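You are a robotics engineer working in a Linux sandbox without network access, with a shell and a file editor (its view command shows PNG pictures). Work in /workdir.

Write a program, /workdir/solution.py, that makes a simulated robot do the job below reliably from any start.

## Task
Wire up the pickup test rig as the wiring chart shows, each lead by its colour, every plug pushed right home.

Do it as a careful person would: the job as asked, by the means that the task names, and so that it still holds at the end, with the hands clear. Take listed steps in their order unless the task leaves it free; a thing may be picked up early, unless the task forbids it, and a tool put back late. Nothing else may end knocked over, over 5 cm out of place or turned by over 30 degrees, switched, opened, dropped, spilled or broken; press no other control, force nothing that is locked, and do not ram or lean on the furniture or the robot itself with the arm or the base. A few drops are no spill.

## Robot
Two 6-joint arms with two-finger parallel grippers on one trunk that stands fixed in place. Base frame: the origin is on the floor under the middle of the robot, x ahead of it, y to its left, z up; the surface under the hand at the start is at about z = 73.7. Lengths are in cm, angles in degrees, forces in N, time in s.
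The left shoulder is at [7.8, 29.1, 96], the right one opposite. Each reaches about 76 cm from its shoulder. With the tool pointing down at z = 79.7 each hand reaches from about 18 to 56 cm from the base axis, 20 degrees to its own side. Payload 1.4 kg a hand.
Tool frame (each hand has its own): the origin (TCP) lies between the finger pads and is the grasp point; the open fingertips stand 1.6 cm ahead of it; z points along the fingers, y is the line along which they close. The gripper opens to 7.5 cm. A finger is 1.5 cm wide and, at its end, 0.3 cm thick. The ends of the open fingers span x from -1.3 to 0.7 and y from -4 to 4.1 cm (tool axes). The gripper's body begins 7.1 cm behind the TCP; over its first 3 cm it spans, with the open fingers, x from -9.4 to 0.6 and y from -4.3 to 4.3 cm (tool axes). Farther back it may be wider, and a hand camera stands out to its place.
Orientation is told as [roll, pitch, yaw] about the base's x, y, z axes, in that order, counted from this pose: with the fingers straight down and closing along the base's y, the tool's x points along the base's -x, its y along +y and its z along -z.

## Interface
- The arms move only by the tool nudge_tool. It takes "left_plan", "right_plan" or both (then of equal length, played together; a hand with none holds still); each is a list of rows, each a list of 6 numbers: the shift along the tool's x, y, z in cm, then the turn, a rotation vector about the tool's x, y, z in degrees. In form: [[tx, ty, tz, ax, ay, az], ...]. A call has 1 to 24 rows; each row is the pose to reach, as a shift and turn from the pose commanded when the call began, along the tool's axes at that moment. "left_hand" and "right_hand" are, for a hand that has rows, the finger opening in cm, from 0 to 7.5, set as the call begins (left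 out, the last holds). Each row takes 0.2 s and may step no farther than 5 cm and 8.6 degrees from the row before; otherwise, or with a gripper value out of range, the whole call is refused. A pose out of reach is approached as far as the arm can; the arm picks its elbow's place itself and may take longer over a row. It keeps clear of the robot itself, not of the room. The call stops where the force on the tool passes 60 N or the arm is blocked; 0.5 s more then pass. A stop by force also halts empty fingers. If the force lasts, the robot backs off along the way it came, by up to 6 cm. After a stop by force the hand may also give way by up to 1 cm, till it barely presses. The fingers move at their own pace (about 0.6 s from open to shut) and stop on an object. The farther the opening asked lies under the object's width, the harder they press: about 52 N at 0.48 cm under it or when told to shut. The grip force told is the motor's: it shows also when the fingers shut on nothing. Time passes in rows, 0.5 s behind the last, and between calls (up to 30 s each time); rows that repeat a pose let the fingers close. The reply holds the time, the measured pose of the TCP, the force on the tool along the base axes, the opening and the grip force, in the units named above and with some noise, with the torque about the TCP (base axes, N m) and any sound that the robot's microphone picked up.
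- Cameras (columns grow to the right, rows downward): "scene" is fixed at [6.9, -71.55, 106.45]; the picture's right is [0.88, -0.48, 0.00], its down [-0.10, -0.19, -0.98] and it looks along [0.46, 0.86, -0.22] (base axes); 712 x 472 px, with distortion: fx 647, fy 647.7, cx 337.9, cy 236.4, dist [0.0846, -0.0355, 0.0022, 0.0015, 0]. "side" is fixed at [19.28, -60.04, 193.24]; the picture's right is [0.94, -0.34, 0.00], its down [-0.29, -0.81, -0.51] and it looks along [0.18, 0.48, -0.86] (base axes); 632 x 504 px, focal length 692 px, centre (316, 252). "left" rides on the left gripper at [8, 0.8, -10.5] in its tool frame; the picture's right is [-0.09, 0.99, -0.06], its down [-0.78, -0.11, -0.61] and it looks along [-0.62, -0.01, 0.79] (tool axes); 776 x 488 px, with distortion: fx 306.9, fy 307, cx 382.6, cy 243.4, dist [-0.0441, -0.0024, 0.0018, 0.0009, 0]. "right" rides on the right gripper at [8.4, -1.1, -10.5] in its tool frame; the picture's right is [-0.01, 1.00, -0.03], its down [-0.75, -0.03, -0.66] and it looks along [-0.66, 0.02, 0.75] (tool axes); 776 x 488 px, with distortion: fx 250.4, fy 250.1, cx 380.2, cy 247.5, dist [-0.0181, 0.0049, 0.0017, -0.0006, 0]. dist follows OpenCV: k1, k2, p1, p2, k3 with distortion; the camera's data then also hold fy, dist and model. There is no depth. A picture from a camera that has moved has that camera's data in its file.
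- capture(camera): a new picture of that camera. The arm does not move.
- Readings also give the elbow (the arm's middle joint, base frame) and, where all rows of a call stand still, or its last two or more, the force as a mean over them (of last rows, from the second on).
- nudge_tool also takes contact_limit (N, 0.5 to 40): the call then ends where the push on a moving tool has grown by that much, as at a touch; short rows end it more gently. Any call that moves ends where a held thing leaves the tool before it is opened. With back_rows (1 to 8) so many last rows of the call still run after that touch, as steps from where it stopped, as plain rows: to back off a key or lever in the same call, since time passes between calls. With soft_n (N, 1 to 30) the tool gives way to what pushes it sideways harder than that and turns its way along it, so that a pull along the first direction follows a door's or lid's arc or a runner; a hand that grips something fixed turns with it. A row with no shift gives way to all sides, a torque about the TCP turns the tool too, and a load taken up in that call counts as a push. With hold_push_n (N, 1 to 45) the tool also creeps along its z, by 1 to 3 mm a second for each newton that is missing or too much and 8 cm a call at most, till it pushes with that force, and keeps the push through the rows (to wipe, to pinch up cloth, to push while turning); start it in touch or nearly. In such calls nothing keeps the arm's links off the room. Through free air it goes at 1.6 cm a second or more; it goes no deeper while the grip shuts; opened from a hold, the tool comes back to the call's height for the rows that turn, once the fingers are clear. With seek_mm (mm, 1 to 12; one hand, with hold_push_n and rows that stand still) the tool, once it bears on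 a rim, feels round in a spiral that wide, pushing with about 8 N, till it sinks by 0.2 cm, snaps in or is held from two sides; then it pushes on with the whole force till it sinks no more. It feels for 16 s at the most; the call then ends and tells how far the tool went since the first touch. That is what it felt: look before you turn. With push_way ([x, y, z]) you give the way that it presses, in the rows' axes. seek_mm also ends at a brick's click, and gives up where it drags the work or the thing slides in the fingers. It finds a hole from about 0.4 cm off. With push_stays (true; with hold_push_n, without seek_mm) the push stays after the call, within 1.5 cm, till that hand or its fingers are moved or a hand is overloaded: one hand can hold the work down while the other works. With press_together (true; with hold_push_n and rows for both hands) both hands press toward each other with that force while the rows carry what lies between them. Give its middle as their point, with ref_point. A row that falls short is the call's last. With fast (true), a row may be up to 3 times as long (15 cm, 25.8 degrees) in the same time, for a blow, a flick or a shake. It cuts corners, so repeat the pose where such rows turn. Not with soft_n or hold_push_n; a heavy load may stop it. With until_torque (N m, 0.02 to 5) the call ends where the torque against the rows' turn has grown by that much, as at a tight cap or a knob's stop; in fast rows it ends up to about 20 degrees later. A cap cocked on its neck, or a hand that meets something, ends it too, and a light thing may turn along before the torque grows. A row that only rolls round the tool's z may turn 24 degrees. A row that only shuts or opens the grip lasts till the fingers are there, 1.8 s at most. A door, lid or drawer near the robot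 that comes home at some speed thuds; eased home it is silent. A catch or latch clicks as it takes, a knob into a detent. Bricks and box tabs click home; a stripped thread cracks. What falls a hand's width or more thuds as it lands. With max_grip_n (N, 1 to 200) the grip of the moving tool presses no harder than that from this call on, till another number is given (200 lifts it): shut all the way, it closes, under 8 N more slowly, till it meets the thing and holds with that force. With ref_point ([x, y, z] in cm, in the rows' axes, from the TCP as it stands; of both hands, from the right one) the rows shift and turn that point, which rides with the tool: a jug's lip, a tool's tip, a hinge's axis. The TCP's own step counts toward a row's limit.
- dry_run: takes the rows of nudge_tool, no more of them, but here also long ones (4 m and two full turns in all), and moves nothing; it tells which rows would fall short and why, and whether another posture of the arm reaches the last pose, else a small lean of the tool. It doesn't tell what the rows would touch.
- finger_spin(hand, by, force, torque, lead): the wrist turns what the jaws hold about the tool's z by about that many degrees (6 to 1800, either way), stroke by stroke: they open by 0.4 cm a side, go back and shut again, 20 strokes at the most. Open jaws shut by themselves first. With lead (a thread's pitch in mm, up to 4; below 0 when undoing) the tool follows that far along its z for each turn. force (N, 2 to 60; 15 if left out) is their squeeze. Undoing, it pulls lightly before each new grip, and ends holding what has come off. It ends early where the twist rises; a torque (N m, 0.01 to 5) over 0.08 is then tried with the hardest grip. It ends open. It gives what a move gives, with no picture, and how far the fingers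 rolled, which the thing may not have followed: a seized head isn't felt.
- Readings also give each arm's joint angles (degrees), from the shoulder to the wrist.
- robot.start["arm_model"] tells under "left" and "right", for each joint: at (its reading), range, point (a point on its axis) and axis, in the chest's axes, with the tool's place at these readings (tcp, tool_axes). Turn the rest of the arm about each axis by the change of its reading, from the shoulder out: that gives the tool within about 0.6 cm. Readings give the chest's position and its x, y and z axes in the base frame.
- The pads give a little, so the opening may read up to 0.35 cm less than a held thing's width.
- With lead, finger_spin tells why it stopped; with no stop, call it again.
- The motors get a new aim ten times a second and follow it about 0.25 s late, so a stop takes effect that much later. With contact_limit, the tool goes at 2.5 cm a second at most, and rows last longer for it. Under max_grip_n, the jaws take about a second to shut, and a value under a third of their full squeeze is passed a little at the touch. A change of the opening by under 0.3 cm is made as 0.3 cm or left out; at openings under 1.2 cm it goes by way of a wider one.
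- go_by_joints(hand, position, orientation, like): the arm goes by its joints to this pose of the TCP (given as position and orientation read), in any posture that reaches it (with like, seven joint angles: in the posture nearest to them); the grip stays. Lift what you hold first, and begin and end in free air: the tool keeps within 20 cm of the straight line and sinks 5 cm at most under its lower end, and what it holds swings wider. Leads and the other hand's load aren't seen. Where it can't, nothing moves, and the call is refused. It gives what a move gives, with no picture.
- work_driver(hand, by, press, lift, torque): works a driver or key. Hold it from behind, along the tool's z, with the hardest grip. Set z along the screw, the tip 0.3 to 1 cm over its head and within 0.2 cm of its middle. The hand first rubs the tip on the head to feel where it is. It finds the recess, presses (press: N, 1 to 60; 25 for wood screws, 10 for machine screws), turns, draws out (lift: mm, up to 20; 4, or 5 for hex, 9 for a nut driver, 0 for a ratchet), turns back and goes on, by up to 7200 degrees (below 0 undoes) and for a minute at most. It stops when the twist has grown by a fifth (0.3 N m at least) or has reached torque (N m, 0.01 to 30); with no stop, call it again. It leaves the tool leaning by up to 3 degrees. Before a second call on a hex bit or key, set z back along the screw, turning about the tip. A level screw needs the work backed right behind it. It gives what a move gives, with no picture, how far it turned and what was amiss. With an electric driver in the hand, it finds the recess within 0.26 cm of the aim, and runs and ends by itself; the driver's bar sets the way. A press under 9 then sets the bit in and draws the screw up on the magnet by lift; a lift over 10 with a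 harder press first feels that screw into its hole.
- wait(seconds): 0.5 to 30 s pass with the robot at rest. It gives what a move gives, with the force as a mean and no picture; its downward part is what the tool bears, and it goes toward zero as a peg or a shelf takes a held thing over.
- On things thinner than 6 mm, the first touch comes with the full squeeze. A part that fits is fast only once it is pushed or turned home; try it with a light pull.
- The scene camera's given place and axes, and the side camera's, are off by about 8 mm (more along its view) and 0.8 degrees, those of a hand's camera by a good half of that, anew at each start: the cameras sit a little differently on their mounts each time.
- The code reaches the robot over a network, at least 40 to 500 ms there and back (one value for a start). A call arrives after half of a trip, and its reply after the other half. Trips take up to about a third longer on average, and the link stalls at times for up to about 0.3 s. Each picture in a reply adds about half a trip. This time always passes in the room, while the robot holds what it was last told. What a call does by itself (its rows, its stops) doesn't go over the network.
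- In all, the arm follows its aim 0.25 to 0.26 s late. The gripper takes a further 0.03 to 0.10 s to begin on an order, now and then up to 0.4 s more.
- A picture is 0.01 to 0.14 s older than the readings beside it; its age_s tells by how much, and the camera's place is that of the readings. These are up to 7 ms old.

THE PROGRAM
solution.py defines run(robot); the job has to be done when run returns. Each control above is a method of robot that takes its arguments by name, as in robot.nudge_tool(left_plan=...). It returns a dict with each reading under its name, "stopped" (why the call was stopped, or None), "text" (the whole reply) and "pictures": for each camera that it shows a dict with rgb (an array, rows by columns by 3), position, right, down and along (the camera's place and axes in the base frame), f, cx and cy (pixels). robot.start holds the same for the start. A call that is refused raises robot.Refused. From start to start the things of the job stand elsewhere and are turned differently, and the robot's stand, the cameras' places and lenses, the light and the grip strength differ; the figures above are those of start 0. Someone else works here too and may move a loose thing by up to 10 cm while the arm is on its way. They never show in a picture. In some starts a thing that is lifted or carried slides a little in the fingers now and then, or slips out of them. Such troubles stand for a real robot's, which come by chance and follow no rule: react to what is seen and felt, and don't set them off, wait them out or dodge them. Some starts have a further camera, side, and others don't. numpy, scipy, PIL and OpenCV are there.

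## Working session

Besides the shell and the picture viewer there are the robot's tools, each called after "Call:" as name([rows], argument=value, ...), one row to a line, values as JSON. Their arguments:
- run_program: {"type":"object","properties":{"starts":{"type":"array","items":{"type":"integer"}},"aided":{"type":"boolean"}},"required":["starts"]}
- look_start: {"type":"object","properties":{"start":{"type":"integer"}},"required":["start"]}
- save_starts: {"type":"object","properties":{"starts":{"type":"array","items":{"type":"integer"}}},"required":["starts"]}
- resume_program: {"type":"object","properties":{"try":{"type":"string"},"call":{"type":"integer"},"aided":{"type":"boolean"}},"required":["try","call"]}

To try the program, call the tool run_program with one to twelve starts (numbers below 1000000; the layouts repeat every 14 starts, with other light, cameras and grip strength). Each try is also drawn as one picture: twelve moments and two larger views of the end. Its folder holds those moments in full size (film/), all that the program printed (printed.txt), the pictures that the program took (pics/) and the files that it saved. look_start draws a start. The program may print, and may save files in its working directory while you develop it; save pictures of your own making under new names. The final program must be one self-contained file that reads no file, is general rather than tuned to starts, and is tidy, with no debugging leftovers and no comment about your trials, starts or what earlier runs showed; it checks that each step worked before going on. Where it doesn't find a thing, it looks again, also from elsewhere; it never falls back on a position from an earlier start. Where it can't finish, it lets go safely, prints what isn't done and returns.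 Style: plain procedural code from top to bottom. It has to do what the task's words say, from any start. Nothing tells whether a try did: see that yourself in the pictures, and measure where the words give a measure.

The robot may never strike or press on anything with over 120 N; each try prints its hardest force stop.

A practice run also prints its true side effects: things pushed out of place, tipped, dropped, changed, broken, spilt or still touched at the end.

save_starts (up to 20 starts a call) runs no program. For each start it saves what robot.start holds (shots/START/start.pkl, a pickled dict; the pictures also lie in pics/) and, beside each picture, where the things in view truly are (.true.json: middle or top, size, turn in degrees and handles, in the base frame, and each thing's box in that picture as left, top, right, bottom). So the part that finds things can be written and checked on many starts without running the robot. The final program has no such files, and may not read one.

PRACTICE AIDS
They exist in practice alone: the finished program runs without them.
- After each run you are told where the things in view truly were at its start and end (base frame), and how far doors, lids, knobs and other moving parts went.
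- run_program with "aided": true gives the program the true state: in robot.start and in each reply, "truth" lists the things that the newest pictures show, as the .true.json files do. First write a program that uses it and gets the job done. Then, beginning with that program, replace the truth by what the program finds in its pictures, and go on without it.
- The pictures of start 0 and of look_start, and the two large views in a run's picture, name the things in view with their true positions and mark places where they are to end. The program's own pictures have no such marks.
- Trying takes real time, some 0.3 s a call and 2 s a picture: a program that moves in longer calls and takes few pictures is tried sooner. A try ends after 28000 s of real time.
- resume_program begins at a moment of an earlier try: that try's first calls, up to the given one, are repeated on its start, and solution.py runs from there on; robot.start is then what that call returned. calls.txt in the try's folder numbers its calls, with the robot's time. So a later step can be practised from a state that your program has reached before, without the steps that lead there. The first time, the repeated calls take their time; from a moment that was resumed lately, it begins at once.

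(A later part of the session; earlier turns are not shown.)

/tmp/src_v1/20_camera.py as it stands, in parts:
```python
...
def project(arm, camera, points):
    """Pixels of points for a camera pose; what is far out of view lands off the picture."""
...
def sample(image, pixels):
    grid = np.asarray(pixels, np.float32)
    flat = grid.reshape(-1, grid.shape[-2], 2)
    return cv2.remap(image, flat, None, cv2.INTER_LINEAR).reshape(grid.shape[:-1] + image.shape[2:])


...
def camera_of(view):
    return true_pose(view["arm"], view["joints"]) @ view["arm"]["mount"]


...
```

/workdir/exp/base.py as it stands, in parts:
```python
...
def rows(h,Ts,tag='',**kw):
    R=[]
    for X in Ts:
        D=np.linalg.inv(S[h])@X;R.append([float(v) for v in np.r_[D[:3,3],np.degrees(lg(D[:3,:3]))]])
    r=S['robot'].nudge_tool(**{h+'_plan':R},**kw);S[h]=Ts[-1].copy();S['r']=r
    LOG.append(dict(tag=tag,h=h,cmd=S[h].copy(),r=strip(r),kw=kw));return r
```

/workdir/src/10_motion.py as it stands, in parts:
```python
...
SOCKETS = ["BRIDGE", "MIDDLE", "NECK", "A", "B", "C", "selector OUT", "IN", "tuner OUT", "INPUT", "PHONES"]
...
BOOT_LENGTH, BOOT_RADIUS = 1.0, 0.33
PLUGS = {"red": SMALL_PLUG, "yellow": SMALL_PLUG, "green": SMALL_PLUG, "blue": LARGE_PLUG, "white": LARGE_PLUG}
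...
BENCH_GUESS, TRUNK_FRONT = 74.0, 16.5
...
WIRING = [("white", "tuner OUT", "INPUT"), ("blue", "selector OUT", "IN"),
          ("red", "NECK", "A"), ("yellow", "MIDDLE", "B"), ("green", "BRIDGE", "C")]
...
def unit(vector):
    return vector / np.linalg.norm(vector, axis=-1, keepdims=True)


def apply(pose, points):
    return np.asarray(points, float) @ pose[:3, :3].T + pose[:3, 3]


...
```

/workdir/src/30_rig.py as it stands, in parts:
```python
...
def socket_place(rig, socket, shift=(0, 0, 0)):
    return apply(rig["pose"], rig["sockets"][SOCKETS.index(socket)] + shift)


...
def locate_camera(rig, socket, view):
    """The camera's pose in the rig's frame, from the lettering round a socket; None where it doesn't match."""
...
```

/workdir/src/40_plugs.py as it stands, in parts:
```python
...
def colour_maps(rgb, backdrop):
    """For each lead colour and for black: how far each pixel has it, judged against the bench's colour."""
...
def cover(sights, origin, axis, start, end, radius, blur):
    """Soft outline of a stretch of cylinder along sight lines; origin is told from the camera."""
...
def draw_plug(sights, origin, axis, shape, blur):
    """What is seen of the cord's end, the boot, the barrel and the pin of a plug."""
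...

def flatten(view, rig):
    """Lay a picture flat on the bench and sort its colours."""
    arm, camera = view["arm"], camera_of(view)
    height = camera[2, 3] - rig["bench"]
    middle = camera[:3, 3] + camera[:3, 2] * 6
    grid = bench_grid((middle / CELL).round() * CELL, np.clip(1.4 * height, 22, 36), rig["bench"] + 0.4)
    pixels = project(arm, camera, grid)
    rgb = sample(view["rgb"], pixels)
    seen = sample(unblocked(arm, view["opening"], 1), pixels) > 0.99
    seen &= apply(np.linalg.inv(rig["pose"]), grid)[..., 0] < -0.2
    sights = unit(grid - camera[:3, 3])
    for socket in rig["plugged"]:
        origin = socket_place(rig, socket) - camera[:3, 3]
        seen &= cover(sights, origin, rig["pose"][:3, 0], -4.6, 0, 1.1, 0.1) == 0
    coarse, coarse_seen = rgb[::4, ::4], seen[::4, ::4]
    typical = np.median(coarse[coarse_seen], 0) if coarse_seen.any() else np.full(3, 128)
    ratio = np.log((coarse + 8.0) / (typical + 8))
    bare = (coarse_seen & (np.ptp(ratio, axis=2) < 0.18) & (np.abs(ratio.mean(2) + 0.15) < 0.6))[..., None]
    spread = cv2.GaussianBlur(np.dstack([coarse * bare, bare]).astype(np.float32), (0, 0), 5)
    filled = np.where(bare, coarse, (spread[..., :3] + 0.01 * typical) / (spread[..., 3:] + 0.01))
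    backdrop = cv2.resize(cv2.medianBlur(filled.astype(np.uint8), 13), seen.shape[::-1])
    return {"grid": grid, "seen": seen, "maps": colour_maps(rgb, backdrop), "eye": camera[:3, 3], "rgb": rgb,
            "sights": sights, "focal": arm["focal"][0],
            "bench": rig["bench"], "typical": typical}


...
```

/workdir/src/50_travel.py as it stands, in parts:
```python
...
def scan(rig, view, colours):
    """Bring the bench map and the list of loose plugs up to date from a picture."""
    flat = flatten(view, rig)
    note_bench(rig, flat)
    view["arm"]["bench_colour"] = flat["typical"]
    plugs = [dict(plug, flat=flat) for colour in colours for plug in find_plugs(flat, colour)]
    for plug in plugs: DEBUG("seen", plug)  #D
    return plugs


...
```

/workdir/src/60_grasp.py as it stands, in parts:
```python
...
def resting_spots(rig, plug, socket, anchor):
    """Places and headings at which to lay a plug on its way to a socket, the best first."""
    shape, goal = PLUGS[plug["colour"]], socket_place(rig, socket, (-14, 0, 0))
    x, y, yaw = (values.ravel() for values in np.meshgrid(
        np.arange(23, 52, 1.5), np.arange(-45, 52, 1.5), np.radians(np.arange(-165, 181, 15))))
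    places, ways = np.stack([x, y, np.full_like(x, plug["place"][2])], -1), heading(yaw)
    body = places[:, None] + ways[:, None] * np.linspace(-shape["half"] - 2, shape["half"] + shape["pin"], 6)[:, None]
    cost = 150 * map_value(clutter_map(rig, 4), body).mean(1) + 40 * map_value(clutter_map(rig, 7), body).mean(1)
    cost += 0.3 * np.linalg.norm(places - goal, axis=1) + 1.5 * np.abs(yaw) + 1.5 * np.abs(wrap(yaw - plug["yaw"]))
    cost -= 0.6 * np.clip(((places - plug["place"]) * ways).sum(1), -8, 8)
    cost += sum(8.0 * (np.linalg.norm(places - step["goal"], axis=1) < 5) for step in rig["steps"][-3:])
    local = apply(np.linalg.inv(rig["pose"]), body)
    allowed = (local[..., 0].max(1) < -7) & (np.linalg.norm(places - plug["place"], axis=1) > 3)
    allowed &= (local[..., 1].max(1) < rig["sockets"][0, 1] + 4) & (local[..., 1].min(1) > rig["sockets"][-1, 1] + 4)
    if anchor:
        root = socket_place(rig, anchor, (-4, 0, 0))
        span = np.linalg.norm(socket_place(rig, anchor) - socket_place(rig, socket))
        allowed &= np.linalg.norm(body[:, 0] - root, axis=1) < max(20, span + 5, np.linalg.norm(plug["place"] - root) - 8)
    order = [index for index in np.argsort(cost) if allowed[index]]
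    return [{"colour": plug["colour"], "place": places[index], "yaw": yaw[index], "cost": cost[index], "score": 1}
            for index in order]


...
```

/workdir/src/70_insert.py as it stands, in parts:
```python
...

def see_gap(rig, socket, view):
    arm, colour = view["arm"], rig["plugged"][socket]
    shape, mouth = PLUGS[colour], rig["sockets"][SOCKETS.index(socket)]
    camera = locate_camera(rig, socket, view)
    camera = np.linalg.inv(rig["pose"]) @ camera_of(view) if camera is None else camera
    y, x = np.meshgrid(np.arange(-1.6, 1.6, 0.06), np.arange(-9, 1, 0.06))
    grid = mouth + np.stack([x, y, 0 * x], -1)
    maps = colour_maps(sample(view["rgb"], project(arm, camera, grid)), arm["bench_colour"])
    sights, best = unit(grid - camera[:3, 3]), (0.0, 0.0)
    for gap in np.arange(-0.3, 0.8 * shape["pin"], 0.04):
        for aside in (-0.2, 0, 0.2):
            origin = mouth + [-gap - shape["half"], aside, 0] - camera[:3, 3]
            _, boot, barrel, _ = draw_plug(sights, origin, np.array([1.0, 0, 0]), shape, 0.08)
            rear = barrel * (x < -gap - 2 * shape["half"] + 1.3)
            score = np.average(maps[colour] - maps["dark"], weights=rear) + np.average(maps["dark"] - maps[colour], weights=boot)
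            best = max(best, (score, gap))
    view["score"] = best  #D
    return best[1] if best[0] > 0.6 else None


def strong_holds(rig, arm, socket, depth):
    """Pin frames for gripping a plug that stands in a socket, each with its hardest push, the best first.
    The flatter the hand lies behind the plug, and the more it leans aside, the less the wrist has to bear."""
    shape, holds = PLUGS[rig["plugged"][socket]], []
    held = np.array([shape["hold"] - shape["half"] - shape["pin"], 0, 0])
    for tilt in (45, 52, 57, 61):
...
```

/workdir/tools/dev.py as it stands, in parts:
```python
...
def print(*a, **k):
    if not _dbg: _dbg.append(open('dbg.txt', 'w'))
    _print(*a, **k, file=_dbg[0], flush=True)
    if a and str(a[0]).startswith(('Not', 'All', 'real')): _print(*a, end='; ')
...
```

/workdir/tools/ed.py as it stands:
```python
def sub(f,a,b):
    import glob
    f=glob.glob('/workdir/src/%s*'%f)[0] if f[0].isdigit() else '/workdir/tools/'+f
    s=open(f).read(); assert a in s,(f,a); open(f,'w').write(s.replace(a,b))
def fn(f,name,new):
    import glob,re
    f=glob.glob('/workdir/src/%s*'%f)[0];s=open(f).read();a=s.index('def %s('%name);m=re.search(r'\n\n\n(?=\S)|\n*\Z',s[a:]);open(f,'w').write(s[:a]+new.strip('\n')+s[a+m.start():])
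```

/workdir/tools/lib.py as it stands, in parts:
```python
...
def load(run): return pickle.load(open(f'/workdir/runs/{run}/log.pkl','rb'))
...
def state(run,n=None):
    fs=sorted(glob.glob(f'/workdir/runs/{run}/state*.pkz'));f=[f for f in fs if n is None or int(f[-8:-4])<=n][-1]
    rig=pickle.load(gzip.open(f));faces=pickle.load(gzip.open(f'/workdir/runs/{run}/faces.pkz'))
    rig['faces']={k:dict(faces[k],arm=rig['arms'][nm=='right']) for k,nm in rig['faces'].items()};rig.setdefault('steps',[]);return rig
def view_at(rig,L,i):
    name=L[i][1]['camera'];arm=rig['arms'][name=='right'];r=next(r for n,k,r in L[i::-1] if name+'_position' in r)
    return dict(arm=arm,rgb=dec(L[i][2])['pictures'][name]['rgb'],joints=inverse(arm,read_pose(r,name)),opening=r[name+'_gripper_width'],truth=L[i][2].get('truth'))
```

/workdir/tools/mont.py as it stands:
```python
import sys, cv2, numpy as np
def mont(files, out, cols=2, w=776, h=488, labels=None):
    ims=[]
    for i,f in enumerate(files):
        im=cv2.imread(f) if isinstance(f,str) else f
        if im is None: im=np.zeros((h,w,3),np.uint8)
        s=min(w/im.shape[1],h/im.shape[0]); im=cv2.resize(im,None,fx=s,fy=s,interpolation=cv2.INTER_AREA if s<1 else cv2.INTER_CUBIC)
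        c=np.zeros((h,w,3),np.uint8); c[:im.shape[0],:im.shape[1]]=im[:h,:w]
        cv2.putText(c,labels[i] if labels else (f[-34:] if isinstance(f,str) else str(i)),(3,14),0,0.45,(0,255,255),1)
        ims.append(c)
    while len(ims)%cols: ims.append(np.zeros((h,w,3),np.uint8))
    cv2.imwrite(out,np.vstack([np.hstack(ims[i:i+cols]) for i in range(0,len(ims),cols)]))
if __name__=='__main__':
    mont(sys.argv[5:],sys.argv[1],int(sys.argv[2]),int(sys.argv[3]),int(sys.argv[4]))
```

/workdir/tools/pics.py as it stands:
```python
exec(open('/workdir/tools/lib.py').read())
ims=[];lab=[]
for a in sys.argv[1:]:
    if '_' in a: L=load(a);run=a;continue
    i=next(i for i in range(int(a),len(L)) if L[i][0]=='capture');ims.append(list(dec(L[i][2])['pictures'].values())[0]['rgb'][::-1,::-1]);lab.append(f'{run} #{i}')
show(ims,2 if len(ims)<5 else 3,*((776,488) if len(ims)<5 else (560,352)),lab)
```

Call:
run_program(starts=[0,2,3,4,5,6,7,9], aided=true)

```text
start 0: the program ran to its end; ended at 1826 s after 1152 calls; force stops 0; side effects: none; picture: runs/023_start0/film.png
truly, at the start (base frame, cm): red lead middle [31.8, 39.2, 74.1]; red jack plug middle [21.1, 37.9, 74.3], turned 91.0 degrees; red jack plug middle [23.0, 42.3, 74.2], turned 79.0 degrees; yellow lead middle [42.3, -24.1, 74.1]; yellow jack plug middle [33.5, -13.1, 74.2], turned 55.0 degrees; yellow jack plug middle [43.2, -10.6, 74.2], turned 9.0 degrees; green lead middle [45.6, -15.2, 74.0]; green jack plug middle [37.1, -1.6, 74.2], turned -116.0 degrees; green jack plug middle [36.6, 1.2, 74.2], turned 39.0 degrees; blue lead middle [38.1, 32.4, 74.5]; blue jack plug middle [30.6, 29.5, 74.4], turned 48.0 degrees; blue jack plug middle [25.2, 32.5, 74.4], turned 107.0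 degrees; white lead middle [38.9, 13.9, 74.1]; white jack plug middle [28.0, 18.2, 74.4], turned 61.0 degrees; white jack plug middle [30.1, 21.9, 74.4], turned 60.0 degrees
truly, at the end (base frame, cm): red lead middle [44.2, 20.3, 75.7]; red jack plug middle [52.5, 14.3, 77.9], turned -84.0 degrees; red jack plug middle [51.4, 26.3, 77.9], turned -84.0 degrees; yellow lead middle [50.0, 13.7, 77.9]; yellow jack plug middle [53.0, 9.7, 77.9], turned -84.0 degrees; yellow jack plug middle [50.8, 32.3, 77.9], turned -84.0 degrees; green lead middle [39.8, 19.1, 74.8]; green jack plug middle [53.4, 5.0, 77.9], turned -84.0 degrees; green jack plug middle [50.2, 38.2, 77.9], turned -82.0 degrees; blue lead middle [47.5, -5.1, 76.0]; blue jack plug middle [54.5, -0.8, 77.9], turned 83.0 degrees; blue jack plug middle [55.5, -10.8, 77.9], turned -84.0 degrees; white lead middle [48.4, -23.9, 76.8]; white jack plug middle [57.0, -26.4, 77.9], turned -85.0 degrees; white jack plug middle [56.0, -16.2, 77.9], turned -84.0 degrees; cream pickup box middle [28.1, 60.0, 75.4], turned -69.0 degrees
All ten plugs are home.; real 2237 s, cpu 97 s, calls 1153;

start 2: the program ran to its end; ended at 1638 s after 1005 calls; force stops 0; side effects: none; picture: runs/023_start2/film.png
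truly, at the start (base frame, cm): red lead middle [39.2, 48.6, 75.4]; red jack plug middle [29.0, 43.9, 75.0], turned 97.0 degrees; red jack plug middle [30.0, 52.1, 75.0], turned 98.0 degrees; yellow lead middle [32.9, -3.3, 74.8]; yellow jack plug middle [20.7, 3.9, 75.0], turned 40.0 degrees; yellow jack plug middle [23.7, 6.5, 75.0], turned 45.0 degrees; green lead middle [27.9, -26.3, 74.9]; green jack plug middle [26.7, -12.6, 75.0], turned 43.0 degrees; green jack plug middle [26.2, -9.9, 75.0], turned -128.0 degrees; blue lead middle [30.9, 43.1, 75.1]; blue jack plug middle [18.1, 40.3, 75.2], turned 91.0 degrees; blue jack plug middle [21.2, 49.6, 75.2], turned 73.0 degrees; white lead middle [39.0, 23.8, 75.1]; white jack plug middle [28.0, 27.9, 75.2], turned 63.0 degrees; white jack plug middle [31.4, 33.1, 75.2], turned 41.0 degrees
truly, at the end (base frame, cm): red lead middle [41.7, 22.0, 78.1]; red jack plug middle [45.7, 33.6, 78.7], turned -84.0 degrees; red jack plug middle [46.6, 21.7, 78.7], turned -85.0 degrees; yellow lead middle [41.4, 22.9, 76.8]; yellow jack plug middle [45.2, 39.6, 78.7], turned -85.0 degrees; yellow jack plug middle [47.0, 17.0, 78.7], turned -85.0 degrees; green lead middle [37.6, 20.6, 75.9]; green jack plug middle [47.3, 12.3, 78.7], turned -84.0 degrees; green jack plug middle [44.7, 45.6, 78.7], turned -83.0 degrees; blue lead middle [42.6, 6.9, 77.6]; blue jack plug middle [49.0, -3.5, 78.6], turned 99.0 degrees; blue jack plug middle [48.3, 6.5, 78.7], turned -81.0 degrees; white lead middle [42.8, -12.8, 76.6]; white jack plug middle [50.3, -19.2, 78.7], turned 95.0 degrees; white jack plug middle [49.5, -8.9, 78.7], turned -85.0 degrees; teal pickup box middle [38.4, 68.8, 76.1], turned -67.0 degrees
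All ten plugs are home.; real 1999 s, cpu 92 s, calls 1006;

start 3: the program ran to its end; ended at 3549 s after 2506 calls; force stops 0; side effects: none; picture: runs/023_start3/film.png
truly, at the start (base frame, cm): red lead middle [34.0, 52.1, 74.2]; red jack plug middle [36.8, 42.6, 73.8], turned 173.0 degrees; red jack plug middle [27.2, 43.0, 73.8], turned 139.0 degrees; yellow lead middle [25.3, -10.4, 73.7]; yellow jack plug middle [28.4, 2.6, 73.8], turned 60.0 degrees; yellow jack plug middle [18.6, -0.6, 73.8], turned -7.0 degrees; green lead middle [32.4, -26.7, 73.6]; green jack plug middle [34.0, -6.6, 73.8], turned -29.0 degrees; green jack plug middle [40.9, -13.8, 73.8], turned -33.0 degrees; blue lead middle [32.5, 30.2, 74.4]; blue jack plug middle [19.6, 29.0, 74.0], turned 111.0 degrees; blue jack plug middle [25.6, 34.9, 74.0], turned 84.0 degrees; white lead middle [35.2, 16.0, 74.0]; white jack plug middle [20.7, 13.3, 74.0], turned 98.0 degrees; white jack plug middle [28.8, 19.7, 74.0], turned 89.0 degrees; cream pickup box middle [28.3, 59.9, 75.0], turned -87.0 degrees
truly, at the end (base frame, cm): red lead middle [39.0, 19.9, 75.4]; red jack plug middle [47.8, 25.4, 77.5], turned -87.0 degrees; red jack plug middle [48.3, 13.5, 77.5], turned -87.0 degrees; yellow lead middle [29.4, 10.5, 74.0]; yellow jack plug middle [48.5, 8.8, 77.5], turned -87.0 degrees; green lead middle [35.5, 13.8, 74.6]; green jack plug middle [47.2, 37.4, 77.5], turned -85.0 degrees; green jack plug middle [48.6, 4.1, 77.5], turned -86.0 degrees; blue lead middle [42.5, -4.6, 75.1]; blue jack plug middle [49.4, -1.8, 77.5], turned -87.0 degrees; blue jack plug middle [49.9, -11.8, 77.5], turned 88.0 degrees; white lead middle [40.7, -21.7,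 76.0]; white jack plug middle [50.1, -17.2, 77.5], turned -88.0 degrees; white jack plug middle [50.6, -27.5, 77.5], turned -86.0 degrees; cream pickup box middle [28.3, 59.9, 75.0], turned -87.0 degrees; teal pickup box middle [41.6, 61.5, 75.0], turned -60.0 degrees
Not done: yellow plug in MIDDLE; real 3124 s, cpu 211 s, calls 2507;

start 4: the program ran to its end; ended at 2633 s after 1823 calls; force stops 0; side effects: rig white lead a is still touched; picture: runs/023_start4/film.png
truly, at the start (base frame, cm): red lead middle [35.7, 37.8, 74.8]; red jack plug middle [26.1, 37.4, 74.5], turned 74.0 degrees; red jack plug middle [26.3, 40.4, 74.5], turned 108.0 degrees; yellow lead middle [28.6, -29.6, 74.3]; yellow jack plug middle [22.2, -19.6, 74.5], turned -94.0 degrees; yellow jack plug middle [27.7, -15.4, 74.5], turned 23.0 degrees; green lead middle [28.9, -17.5, 74.3]; green jack plug middle [23.2, -2.5, 74.5], turned 19.0 degrees; green jack plug middle [29.4, 2.6, 74.5], turned 19.0 degrees; blue lead middle [34.6, 28.3, 74.4]; blue jack plug middle [24.3, 29.0, 74.6], turned 41.0 degrees; blue jack plug middle [24.0, 34.7, 74.6], turned 79.0 degrees; white lead middle [36.3, 23.9, 74.5]; white jack plug middle [27.5, 16.3, 74.6], turned 123.0 degrees; white jack plug middle [25.3, 19.6, 74.6], turned 123.0 degrees; cream pickup box middle [30.6, 55.6, 75.7], turned -112.0 degrees
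truly, at the end (base frame, cm): red lead middle [38.2, 14.5, 75.7]; red jack plug middle [45.1, 7.6, 78.1], turned -94.0 degrees; red jack plug middle [46.3, 19.6, 78.1], turned -94.0 degrees; yellow lead middle [38.8, 9.8, 76.4]; yellow jack plug middle [44.7, 2.9, 78.1], turned 83.0 degrees; yellow jack plug middle [46.9, 25.5, 78.1], turned -95.0 degrees; green lead middle [40.6, 23.3, 75.6]; green jack plug middle [44.2, -1.7, 78.1], turned -96.0 degrees; green jack plug middle [47.4, 31.5, 78.1], turned 86.0 degrees; blue lead middle [35.6, -14.6, 76.9]; blue jack plug middle [43.2, -17.6, 78.1], turned -98.0 degrees; blue jack plug middle [44.2, -7.7, 78.1], turned -97.0 degrees; white lead middle [27.5, -20.8, 77.1]; white jack plug middle [30.7, -30.6, 81.5], turned -44.0 degrees; white jack plug middle [26.8, -14.8, 75.1], turned 139.0 degrees; cream pickup box middle [30.6, 55.6, 75.7], turned -112.0 degrees
CRASH TimeoutError
real 3601 s, cpu 134 s, calls 1824;

start 5: the program ran to its end; ended at 1426 s after 961 calls; force stops 0; side effects: none; picture: runs/023_start5/film.png
truly, at the start (base frame, cm): red lead middle [36.7, 32.8, 75.4]; red jack plug middle [25.5, 34.2, 75.5], turned 79.0 degrees; red jack plug middle [29.1, 35.6, 75.4], turned 86.0 degrees; yellow lead middle [33.9, -34.7, 75.2]; yellow jack plug middle [40.3, -22.2, 75.4], turned -39.0 degrees; yellow jack plug middle [43.4, -24.7, 75.4], turned -37.0 degrees; green lead middle [29.0, -20.9, 75.1]; green jack plug middle [29.3, -2.9, 75.4], turned -2.0 degrees; green jack plug middle [36.5, -6.0, 75.4], turned -74.0 degrees; blue lead middle [37.4, 22.5, 75.5]; blue jack plug middle [24.4, 21.8, 75.6], turned 91.0 degrees; blue jack plug middle [28.2, 27.1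, 75.6], turned 76.0 degrees; white lead middle [42.2, 5.5, 75.5]; white jack plug middle [29.8, 6.0, 75.6], turned 70.0 degrees; white jack plug middle [34.4, 15.6, 75.6], turned 51.0 degrees
truly, at the end (base frame, cm): red lead middle [43.9, 8.9, 77.3]; red jack plug middle [51.5, 1.9, 79.0], turned -95.0 degrees; red jack plug middle [52.5, 13.8, 79.1], turned -95.0 degrees; yellow lead middle [40.2, 10.4, 77.3]; yellow jack plug middle [51.0, -2.8, 79.1], turned -93.0 degrees; yellow jack plug middle [53.1, 19.8, 79.0], turned -94.0 degrees; green lead middle [36.9, 7.3, 76.0]; green jack plug middle [53.6, 25.8, 79.0], turned -94.0 degrees; green jack plug middle [50.6, -7.5, 79.1], turned -91.0 degrees; blue lead middle [44.0, -15.2, 76.7]; blue jack plug middle [49.7, -23.4, 79.1], turned 84.0 degrees; blue jack plug middle [50.6, -13.4, 79.1], turned -95.0 degrees; white lead middle [45.4, -34.3, 78.4]; white jack plug middle [48.3, -39.0, 79.1], turned 85.0 degrees; white jack plug middle [49.2, -28.8, 79.1], turned -95.0 degrees; cream pickup box middle [37.0, 50.7, 76.7], turned -125.0 degrees
All ten plugs are home.; real 1857 s, cpu 77 s, calls 962;

start 6: the program ran to its end; ended at 1970 s after 1151 calls; force stops 0; side effects: none; picture: runs/023_start6/film.png
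truly, at the start (base frame, cm): red lead middle [26.5, 44.9, 75.4]; red jack plug middle [15.8, 46.6, 75.6], turned 74.0 degrees; red jack plug middle [18.5, 48.9, 75.5], turned 84.0 degrees; yellow lead middle [31.3, -15.3, 75.4]; yellow jack plug middle [33.1, -0.8, 75.5], turned -11.0 degrees; yellow jack plug middle [34.0, -2.7, 75.5], turned -2.0 degrees; green lead middle [24.3, -7.7, 75.2]; green jack plug middle [16.5, 6.1, 75.5], turned 2.0 degrees; green jack plug middle [20.4, 12.0, 75.5], turned 41.0 degrees; blue lead middle [32.6, 34.9, 75.7]; blue jack plug middle [18.5, 35.8, 75.7], turned 82.0 degrees; blue jack plug middle [25.6, 39.2, 75.7], turned 64.0 degrees; white lead middle [33.0, 25.8, 75.8]; white jack plug middle [22.9, 23.2, 75.7], turned 59.0 degrees; white jack plug middle [21.4, 32.5, 75.7], turned 72.0 degrees; cream pickup box middle [26.9, 63.7, 76.7], turned -97.0 degrees
truly, at the end (base frame, cm): red lead middle [36.7, 24.8, 77.1]; red jack plug middle [44.2, 16.9, 79.2], turned 89.0 degrees; red jack plug middle [44.3, 28.9, 79.2], turned -89.0 degrees; yellow lead middle [35.5, 18.9, 76.7]; yellow jack plug middle [44.5, 34.9, 79.2], turned -90.0 degrees; yellow jack plug middle [44.1, 12.2, 79.2], turned -91.0 degrees; green lead middle [36.2, 17.2, 77.0]; green jack plug middle [44.6, 40.9, 79.1], turned 88.0 degrees; green jack plug middle [44.0, 7.5, 79.2], turned -91.0 degrees; blue lead middle [37.8, 2.5, 77.5]; blue jack plug middle [44.3, -8.4, 79.2], turned -92.0 degrees; blue jack plug middle [44.4, 1.6, 79.2], turned -90.0 degrees; white lead middle [37.9, -17.1, 77.2]; white jack plug middle [44.2, -13.8, 79.2], turned -91.0 degrees; white jack plug middle [44.0, -24.1, 79.2], turned -90.0 degrees; cream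 pickup box middle [26.9, 63.7, 76.7], turned -97.0 degrees
Not done: green plug in C; real 2121 s, cpu 102 s, calls 1152;

start 7: the program ran to its end; ended at 1535 s after 913 calls; force stops 0; side effects: none; picture: runs/023_start7/film.png
truly, at the start (base frame, cm): red lead middle [30.5, 39.2, 74.0]; red jack plug middle [20.1, 43.7, 73.8], turned 59.0 degrees; red jack plug middle [24.2, 43.4, 73.8], turned 87.0 degrees; yellow lead middle [26.0, -12.1, 73.8]; yellow jack plug middle [28.2, 1.8, 73.8], turned -17.0 degrees; yellow jack plug middle [32.1, 0.5, 73.8], turned -17.0 degrees; green lead middle [23.1, -23.6, 73.5]; green jack plug middle [24.9, -5.5, 73.8], turned -10.0 degrees; green jack plug middle [28.9, -6.2, 73.8], turned -10.0 degrees; blue lead middle [36.7, 30.5, 74.2]; blue jack plug middle [26.3, 26.6, 74.0], turned 96.0 degrees; blue jack plug middle [26.4, 34.3, 74.0], turned 37.0 degrees; white lead middle [38.5, 19.4, 74.3]; white jack plug middle [26.7, 12.9, 74.0], turned 104.0 degrees; white jack plug middle [29.9, 22.0, 74.0], turned -44.0 degrees
truly, at the end (base frame, cm): red lead middle [40.4, 16.8, 75.2]; red jack plug middle [48.1, 22.8, 77.5], turned -91.0 degrees; red jack plug middle [47.7, 10.8, 77.5], turned -90.0 degrees; yellow lead middle [45.0, 24.4, 76.6]; yellow jack plug middle [47.5, 6.1, 77.5], turned -92.0 degrees; yellow jack plug middle [48.4, 28.8, 77.5], turned 88.0 degrees; green lead middle [40.9, 26.4, 75.2]; green jack plug middle [47.3, 1.4, 77.5], turned -91.0 degrees; green jack plug middle [48.6, 34.8, 77.5], turned 86.0 degrees; blue lead middle [39.3, -7.5, 75.2]; blue jack plug middle [47.2, -14.5, 77.5], turned 87.0 degrees; blue jack plug middle [47.6, -4.5, 77.5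], turned 88.0 degrees; white lead middle [37.3, -21.8, 75.2]; white jack plug middle [47.0, -19.9, 77.5], turned -92.0 degrees; white jack plug middle [46.5, -30.2, 77.4], turned -86.0 degrees; cream pickup box middle [29.9, 57.3, 75.1], turned -143.0 degrees
All ten plugs are home.; real 1714 s, cpu 78 s, calls 914;

start 9: the program ran to its end; ended at 1235 s after 840 calls; force stops 0; side effects: none; picture: runs/023_start9/film.png
truly, at the start (base frame, cm): red lead middle [29.2, 52.6, 74.3]; red jack plug middle [27.5, 44.6, 73.9], turned 145.0 degrees; red jack plug middle [19.9, 45.1, 73.9], turned 154.0 degrees; yellow lead middle [41.1, -16.2, 73.6]; yellow jack plug middle [30.7, -6.7, 73.9], turned 38.0 degrees; yellow jack plug middle [33.9, -4.3, 73.9], turned 38.0 degrees; green lead middle [22.4, -9.5, 73.8]; green jack plug middle [25.9, 9.1, 73.9], turned -179.0 degrees; green jack plug middle [24.8, 4.9, 73.9], turned -64.0 degrees; blue lead middle [32.2, 31.4, 74.1]; blue jack plug middle [20.5, 31.0, 74.0], turned 86.0 degrees; blue jack plug middle [22.4, 38.8, 74.0], turned 50.0 degrees; white lead middle [38.8, 29.4, 74.0]; white jack plug middle [26.9, 25.7, 74.0], turned 97.0 degrees; white jack plug middle [27.7, 31.9, 74.0], turned 92.0 degrees; teal pickup box middle [41.0, 63.8, 75.0], turned -51.0 degrees
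truly, at the end (base frame, cm): red lead middle [38.5, 24.6, 75.5]; red jack plug middle [47.0, 28.7, 77.5], turned -90.0 degrees; red jack plug middle [47.0, 16.7, 77.5], turned -85.0 degrees; yellow lead middle [37.7, 21.6, 75.3]; yellow jack plug middle [46.9, 12.0, 77.5], turned -90.0 degrees; yellow jack plug middle [47.0, 34.6, 77.5], turned -88.0 degrees; green lead middle [33.4, 23.0, 74.6]; green jack plug middle [47.0, 7.3, 77.5], turned 55.0 degrees; green jack plug middle [47.0, 40.7, 77.5], turned -87.0 degrees; blue lead middle [39.7, -3.0, 75.4]; blue jack plug middle [47.5, -8.6, 77.5], turned 90.0 degrees; blue jack plug middle [47.5, 1.4, 77.5], turned -90.0 degrees; white lead middle [40.8, -17.1, 75.6]; white jack plug middle [47.5, -14.0, 77.5], turned -90.0 degrees; white jack plug middle [47.5, -24.3, 77.5], turned -83.0 degrees; cream pickup box middle [26.9, 64.8, 75.0], turned -37.0 degrees
All ten plugs are home.; real 1399 s, cpu 76 s, calls 841;
```

```bash
cd /workdir; python3 tools/steps.py -o 023_start4 | cut -c1-170 | head -24; python3 tools/steps.py -o 023_start3 | cut -c1-150 | head -22;  python3 tools/steps.py -o 023_start6 | cut -c1-170 | head -14
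```

```text
023_start4 48 steps SURVEY:
  w 1 #123 r(35,-26)t35r0>tuner,OUT w1.29 SHORT settle
  w 3 #196 r(28,7)t35r0>tuner,OUT w1.27 SHORT settle
  w 6 #290 r(35,-25)t35r0>tuner,OUT w1.3 SHORT settle
  w 7 #323 r(37,-3)t35r0>tuner,OUT LOST
  w 8 #333 r(37,-3)t0r0>23,6,90 w1.29
  w 9 #356 r(23,6)t35r0>tuner,OUT w1.3 SHORT settle
  w 10 #400 r(22,6)t0r0>35,3,45 w1.29
  w 11 #427 r(35,2)t35r0>tuner,OUT LOST
  w 12 #444 r(35,3)t35r0>tuner,OUT LOST
  w 13 #461 r(35,3)t0r0>35,-25,-75 w1.3
  w 14 #491 r(34,-25)t35r0>tuner,OUT w1.29 SHORT settle
  w 15 #523 r(34,-25)t0r1>23,-15,105 w1.29
  y 1 #913 l(37,4)t0r0>29,18,60 w0.0
  g 0 #1083 r(28,1)t35r0>C w0.99 p2/2 NOMATCH gNone(0.2)
  g 1 #1131 r(23,-3)t35r0>C w0.99 p0/2 g0.46(1.5) h61,0,44 g0.42(1.4) h61,-35,44 g0.34(1.3) h57,35,43 snap21 g-0.1(0.8)
  g 2 #1243 l(42,-1)t-15r0>DRAG18,24,24,-60 w0.24
  g 3 #1341 l(28,9)t0r0>36,31,0 w0.99 NOTE held back [  0.3 -17.3  -5.5] [-4.6
  g 4 #1361 settle l(35,16)t0r0>38,25,60 w0.99 NOTE held back [  0.2 -11.8  -2.6] [-2.8
  g 5 #1382 settle l(37,15)t0r0>DRAG8,27,34,-60 w0.21 NOTE held back [  4.9 -18.7  -2.2] [-3.5 NOTE held back [ 1.9 -8.6 10.6] [-1.73 -
  g 6 #1405 settle l(33,18)t35r0>BRIDGE w1.0 p-0/2 g0.42(1.4) h57,-55,42 snap27 g-0.02(1.4)
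  c 0 #1464 gNone(0.3) gNone(0.3) g-0.14(0.7) g-0.14(1.6) g-0.14(1.5) g-0.1(1.4) g-0.14(1.3) g-0.02(1.4)
  w 2 #1553 r(30,-28)t35r0>INPUT w1.29 SHORT settle
  w 4 #1615 r(26,-30)t35r0>INPUT w1.29 SHORT settle
023_start3 40 steps SURVEY:
  b 3 #389 r(31,20)t35r0>IN LOST
  y 2 #748 l(29,1)t35r0>MIDDLE LOST
  y 3 #838 l(29,1)t0r0>38,31,0 LOST
  y 4 #909 l(29,1)t35r0>MIDDLE LOST
  y 5 #983 l(29,1)t0r1>33,28,60 LOST
  y 6 #1057 r(29,1)t0r1>36,10,-15 LOST
  y 7 #1133 l(29,1)t35r0>MIDDLE LOST
  y 8 #1212 l(29,1)t0r0>DRAG4,29,17,-90 w0.24
  y 9 #1306 NOPLAN
  y 0 #1684 l(28,13)t0r0>33,31,15 LOST
  y 1 #1833 NOPLAN
  y 0 #1997 l(28,13)t0r0>33,31,15 LOST
  y 1 #2135 l(29,12)t0r0>38,34,15 LOST
  y 2 #2195 r(29,12)t0r1>36,9,-15 LOST
  y 3 #2261 l(29,12)t0r0>30,27,45 LOST
  y 4 #2332 NOPLAN
023_start6 27 steps SURVEY:
  g 0 #638 r(17,16)t-15r1>DRAG4,28,2,120 w0.19
  g 3 #745 l(16,10)t-28r1>DRAG4,26,24,-135 w0.26
  c 0 #913 g-0.1(1.4) g-0.1(1.4) g-0.06(1.3) g-0.18(1.5) gNone(0.5) g-0.14(1.5) g-0.18(1.4) g-0.06(1.6) g-0.14(1.7) g-0.1(1.3)
  g 0 #948 NOPLAN
  g 0 #1049 NOPLAN
```

```bash
cd /workdir && grep -m2 -B1 "^SHORT" runs/023_start4/dbg.txt | cut -c1-260; grep -h "gap.*None" runs/023_start[46]/dbg.txt; python3 tools/steps.py 023_start3 | grep " y [01] " | head -2; grep -m3 -A2 "'yellow', 2" runs/023_start3/dbg.txt | head -3; python3 tools/pics.py 023_start4 $(grep -h "gap.*None" runs/023_start4/dbg.txt | sed 's/.*#\([0-9]*\).*/\1/' | head -2) 1346 023_start6 $(grep -h "gap.*None" runs/023_start6/dbg.txt | sed 's/.*#\([0-9]*\).*/\1/') 023_start3 750 1310
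```

```text
  width 1.29
SHORT right None ["right hand out of reach, approached as far as the arm can: row 4 (row 4: the arm would meet the robot's body; short by 0.2 cm and 6.0 degrees)"]
--
  width 1.27
SHORT right None ["right hand out of reach, approached as far as the arm can: row 4 (row 4: the arm would meet the robot's body; short by 0.2 cm and 6.0 degrees)"]
  gap C None [ 0.2  -0.26] (21, 32) #1131 TRUE [41.9, -0.7, 74.7] 5 82
  gap IN None [ 0.34 -0.02] (30, 35) #1470 TRUE [43.2, -17.6, 78.1] -8 90
  gap selector OUT None [0.36 0.02] (23, 39) #1473 TRUE [44.2, -7.7, 78.1] -9 90
  gap C None [ 0.57 -0.26] (18, 31) #933 TRUE [44.0, 7.5, 79.2] -1 90
  y 0 #666 l(28,3)t0r1>35,9,30 w0.99
  y 1 #689 l(35,9)t35r0>B w0.99 p-7/-6 g0.38(1.6) h61,45,44 snap24 g-0.06(1.6)
== step ('yellow', 2) #748 t 1115.5 cpu 64
  seen yellow [29.1   1.28 73.93] -3 s0.11 #759
  seen yellow [15.65  2.54 73.93] 81 s0.37 #777
```

View /workdir/view/a.png

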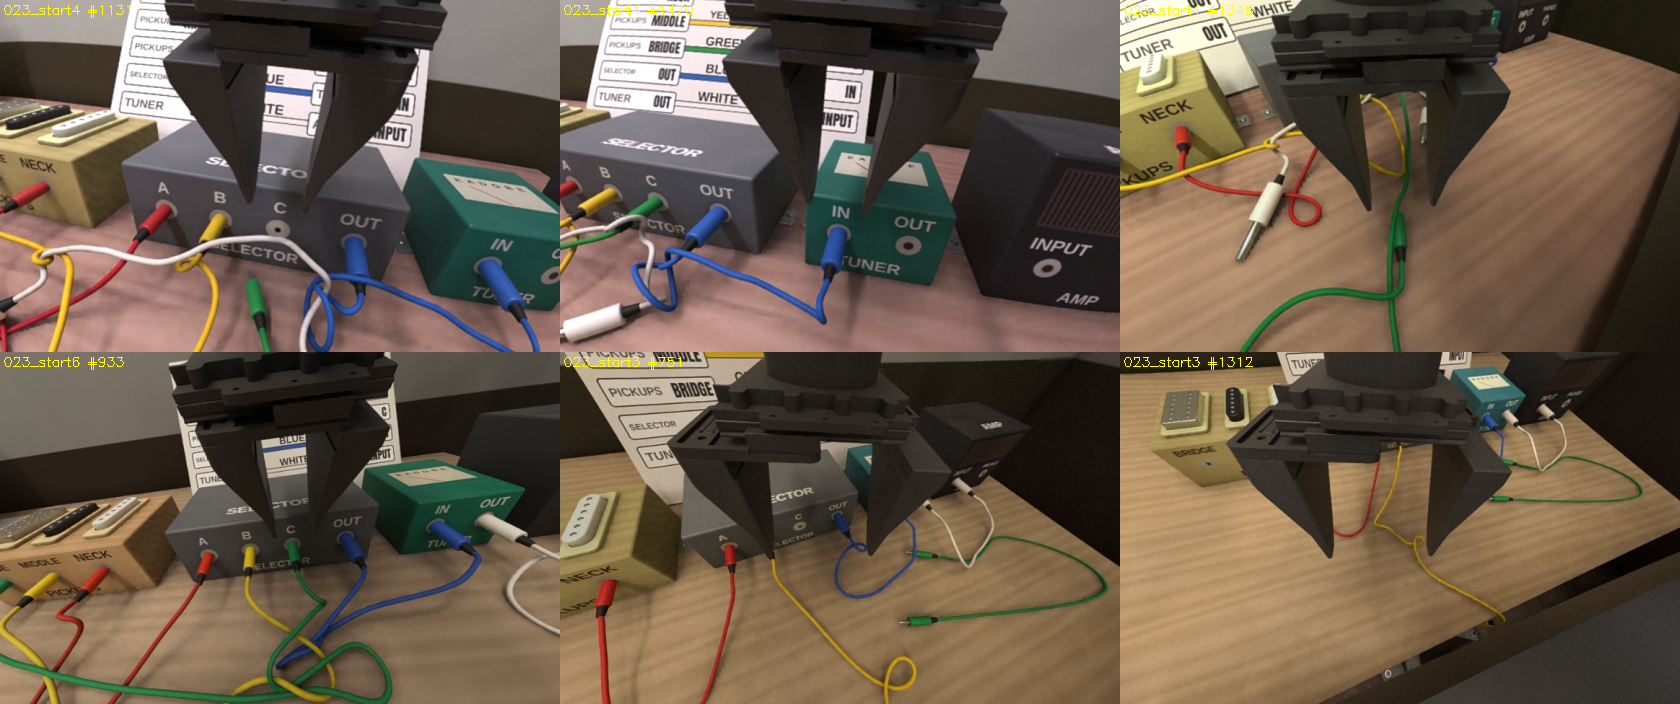

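```bash
cd /workdir && python3 tools/steps.py -o 023_start0 023_start2 023_start5 023_start7 023_start9 | cut -c1-170 | head -40
cat > /tmp/e.py <<'E'
exec(open('/workdir/tools/ed.py').read())
sub('40','''    typical = np.median(coarse[coarse_seen], 0) if coarse_seen.any() else np.full(3, 128)
''','''    surely = coarse_seen & (outside(rig, grid[::4, ::4]) < 0)
    if surely.sum() > 300 or "bench_colour" not in arm:
        arm["bench_colour"] = np.median(coarse[surely if surely.any() else coarse_seen], 0)
    typical = arm["bench_colour"]
''')
sub('40','''def flatten(''','''def outside(rig, places):
    """How far places are outside the open bench between the trunk and the rig."""
    local = apply(np.linalg.inv(rig["pose"]), places)
    return np.max([TRUNK_FRONT + 4 - places[..., 0], local[..., 0] + 3,
                   local[..., 1] - rig["sockets"][0, 1] - 4, rig["sockets"][-1, 1] + 4 - local[..., 1]], 0)


def flatten(''')
sub('40',''', "rgb": rgb,
            "sights": sights, "focal": arm["focal"][0],
            "bench": rig["bench"], "typical": typical}''',''',
            "rgb": rgb,  #D
            "sights": sights, "focal": arm["focal"][0], "bench": rig["bench"]}''')
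sub('50','''    view["arm"]["bench_colour"] = flat["typical"]
''','')
sub('60','''    local = apply(np.linalg.inv(rig["pose"]), body)
    allowed = (local[..., 0].max(1) < -7) & (np.linalg.norm(places - plug["place"], axis=1) > 3)
    allowed &= (local[..., 1].max(1) < rig["sockets"][0, 1] + 4) & (local[..., 1].min(1) > rig["sockets"][-1, 1] + 4)
''','''    allowed = (outside(rig, body).max(1) < 0) & (apply(np.linalg.inv(rig["pose"]), body)[..., 0].max(1) < -7)
    allowed &= np.linalg.norm(places - plug["place"], axis=1) > 3
''')
fn('70','see_gap','''
def see_gap(rig, socket, view):
    """By how much a picture shows the plug in a socket to be short of home; None where it shows no plug there."""
    arm, colour = view["arm"], rig["plugged"][socket]
    shape, mouth = PLUGS[colour], rig["sockets"][SOCKETS.index(socket)]
    camera = locate_camera(rig, socket, view)
    camera = np.linalg.inv(rig["pose"]) @ camera_of(view) if camera is None else camera
    y, x = np.meshgrid(np.arange(-1.6, 1.6, 0.06), np.arange(-9, 1.5, 0.06))
    grid = mouth + np.stack([x, y, 0 * x], -1)
    maps = colour_maps(sample(view["rgb"], project(arm, camera, grid)), arm["bench_colour"])
    own, dark = maps[colour], maps["dark"]
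    sights, axis, fits = unit(grid - camera[:3, 3]), np.array([1.0, 0, 0]), []
    for gap in np.arange(-0.3, 0.8 * shape["pin"], 0.04):
        for aside in (-0.2, 0, 0.2):
            origin = mouth + [-gap - shape["half"], aside, 0] - camera[:3, 3]
            cord, boot, barrel, _ = draw_plug(sights, origin, axis, shape, 0.08)
            behind = cover(sights, origin, axis, -shape["half"] - BOOT_LENGTH, 0, shape["radius"], 0.08)
            behind *= np.maximum(1 - barrel - cord, 0)
            rear = barrel * (x < -gap - 2 * shape["half"] + 1.3)
            score = np.average(own - dark, weights=rear) - np.average(own, weights=behind) + np.average(dark, weights=boot)
            fits.append((score, gap, np.average(own, weights=barrel)))
    score, gap, share = max(fits)
    view["score"] = (score, share)  #D
    return gap if score > 0.35 and share > 0.35 else None
''')
E
python3 /tmp/e.py; cat > tools/gaptest.py <<'E'
exec(open('/workdir/tools/lib.py').read())
R=[];N=[]
for d in [d for a in sys.argv[1:] for d in sorted(glob.glob(f'/workdir/runs/{a}_*'))]:
    run=d.split('/')[-1];L=load(run);rig=state(run);rows=[]
    for i,(n,kw,r) in enumerate(L):
        if 'gap' not in kw: continue
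        c,s=kw['gap'];v=view_at(rig,L,i);rig['plugged']={s:c};flatten(v,rig);g=see_gap(rig,s,v)
        T=[np.array(t['centre']) for t in v['truth'] or [] if t['name']==c+' jack plug']
        t=min([apply(np.linalg.inv(rig['pose']),t)-rig['sockets'][SOCKETS.index(s)] for t in T] or [np.full(3,9.)],key=np.linalg.norm)
        rows.append([run,i,s,g,*v['score'],t[0] if abs(t[2])<1.5 else None])
        k=SOCKETS.index(s)
        for o in SOCKETS[max(k-1,0):k+2]:
            cc=next((w[0] for w in WIRING if o in w),None)
            if cc and len(N)<150 and i%3==0 and abs(rig['sockets'][SOCKETS.index(o),1]-rig['sockets'][k,1])<7 and not any('jack' in t['name'] and np.linalg.norm(t['centre']-socket_place(rig,o))<3.3 for t in v['truth']) and not any(r[2]==o for r in rows):
                rig['plugged']={o:cc};see_gap(rig,o,v);N.append((round(min(v['score']),2),o,run,i))
    for r in rows:
        if r[6] is not None: r.append(max(q[6] for q in rows if q[2]==r[2] and q[6] is not None)-r[6])
    R+=rows
G=[r for r in R if len(r)>7 and r[3] is not None];e=np.array([r[3]-r[7] for r in G]);print(len(R),np.percentile(e,[0,1,5,50,95,99,100]))
f=lambda r:[round(float(x),2) if isinstance(x,float) else x for x in r]
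for r in sorted(R,key=lambda r:min(r[4:6]))[:6]+[G[k] for k in np.argsort(-abs(e+.08))[:4]]: print(f(r))
print(len(N),[f(n) for n in sorted(N)[::-1][:5]])
E
OMP_NUM_THREADS=1 python3 tools/gaptest.py 023
```

```text
023_start0 27 steps SURVEY:
  w 2 #159 r(35,-21)t35r0>tuner,OUT w1.29 p4/0 BACK p1/1 g0.86(1.4) h57,-55,44 snap21 g-0.14(1.4)
  g 3 #970 l(42,15)t35r0>C w0.97 p-7/-7 NOMATCH g0.38(1.5) h57,45,44 snap27 g-0.06(1.0)
023_start2 30 steps SURVEY:
  b 4 #351 r(33,-2)t35r0>IN SHORT NOPLAN
  r 0 #357 settle l(31,25)t0r0>36,31,30 w1.0
  r 6 #513 l(35,28)t35r0>A w0.97 p-1/1 snap14 g-0.1(1.5)
023_start5 20 steps SURVEY:
  w 4 #247 r(28,-27)t35r0>INPUT w1.29 p8/1 BACK p3/1 g1.22(1.3) h57,55,43 BLOCK settle g0.18(1.3) h57,45,37 g0.14(1.3) h45,-55,35 BLOCK settle g0.22(1.3)
  y 1 #718 r(46,-25)t0r0>DRAG8,32,-10,-45 w0.17
023_start7 24 steps SURVEY:
023_start9 21 steps SURVEY:
  b 1 #284 r(23,23)t35r0>IN SHORT
  b 2 #299 settle l(23,24)t0r1>35,0,15 w1.32
249 [-0.44 -0.27 -0.22 -0.14 -0.02  0.02  0.06]
['023_start4', 1131, 'C', None, 0.2, 0.01, None]
['023_start3', 198, 'INPUT', None, 1.05, 0.31, -0.63, 0.0]
['023_start3', 178, 'INPUT', None, 1.09, 0.33, -1.73, 1.1]
['023_start3', 2477, 'INPUT', None, 1.11, 0.34, -0.63, 0.0]
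['023_start3', 1970, 'INPUT', None, 1.09, 0.35, -0.63, 0.0]
['023_start3', 1658, 'INPUT', -0.18, 1.11, 0.36, -0.63, 0.0]
['023_start3', 244, 'tuner OUT', 1.46, 1.3, 0.5, -2.61, 1.9]
['023_start5', 187, 'tuner OUT', 0.62, 1.3, 0.64, -1.73, 0.91]
['023_start0', 229, 'tuner OUT', 0.82, 1.34, 0.62, -2.15, 1.1]
['023_start4', 598, 'selector OUT', 0.86, 1.65, 0.89, -2.3, 1.1]
19 [[0.47, 'IN', '023_start7', 183], [0.44, 'IN', '023_start7', 168], [0.12, 'IN', '023_start0', 246], [0.0, 'tuner OUT', '023_start4', 1470], [-0.0, 'tuner OUT', '023_start4', 687]]
```

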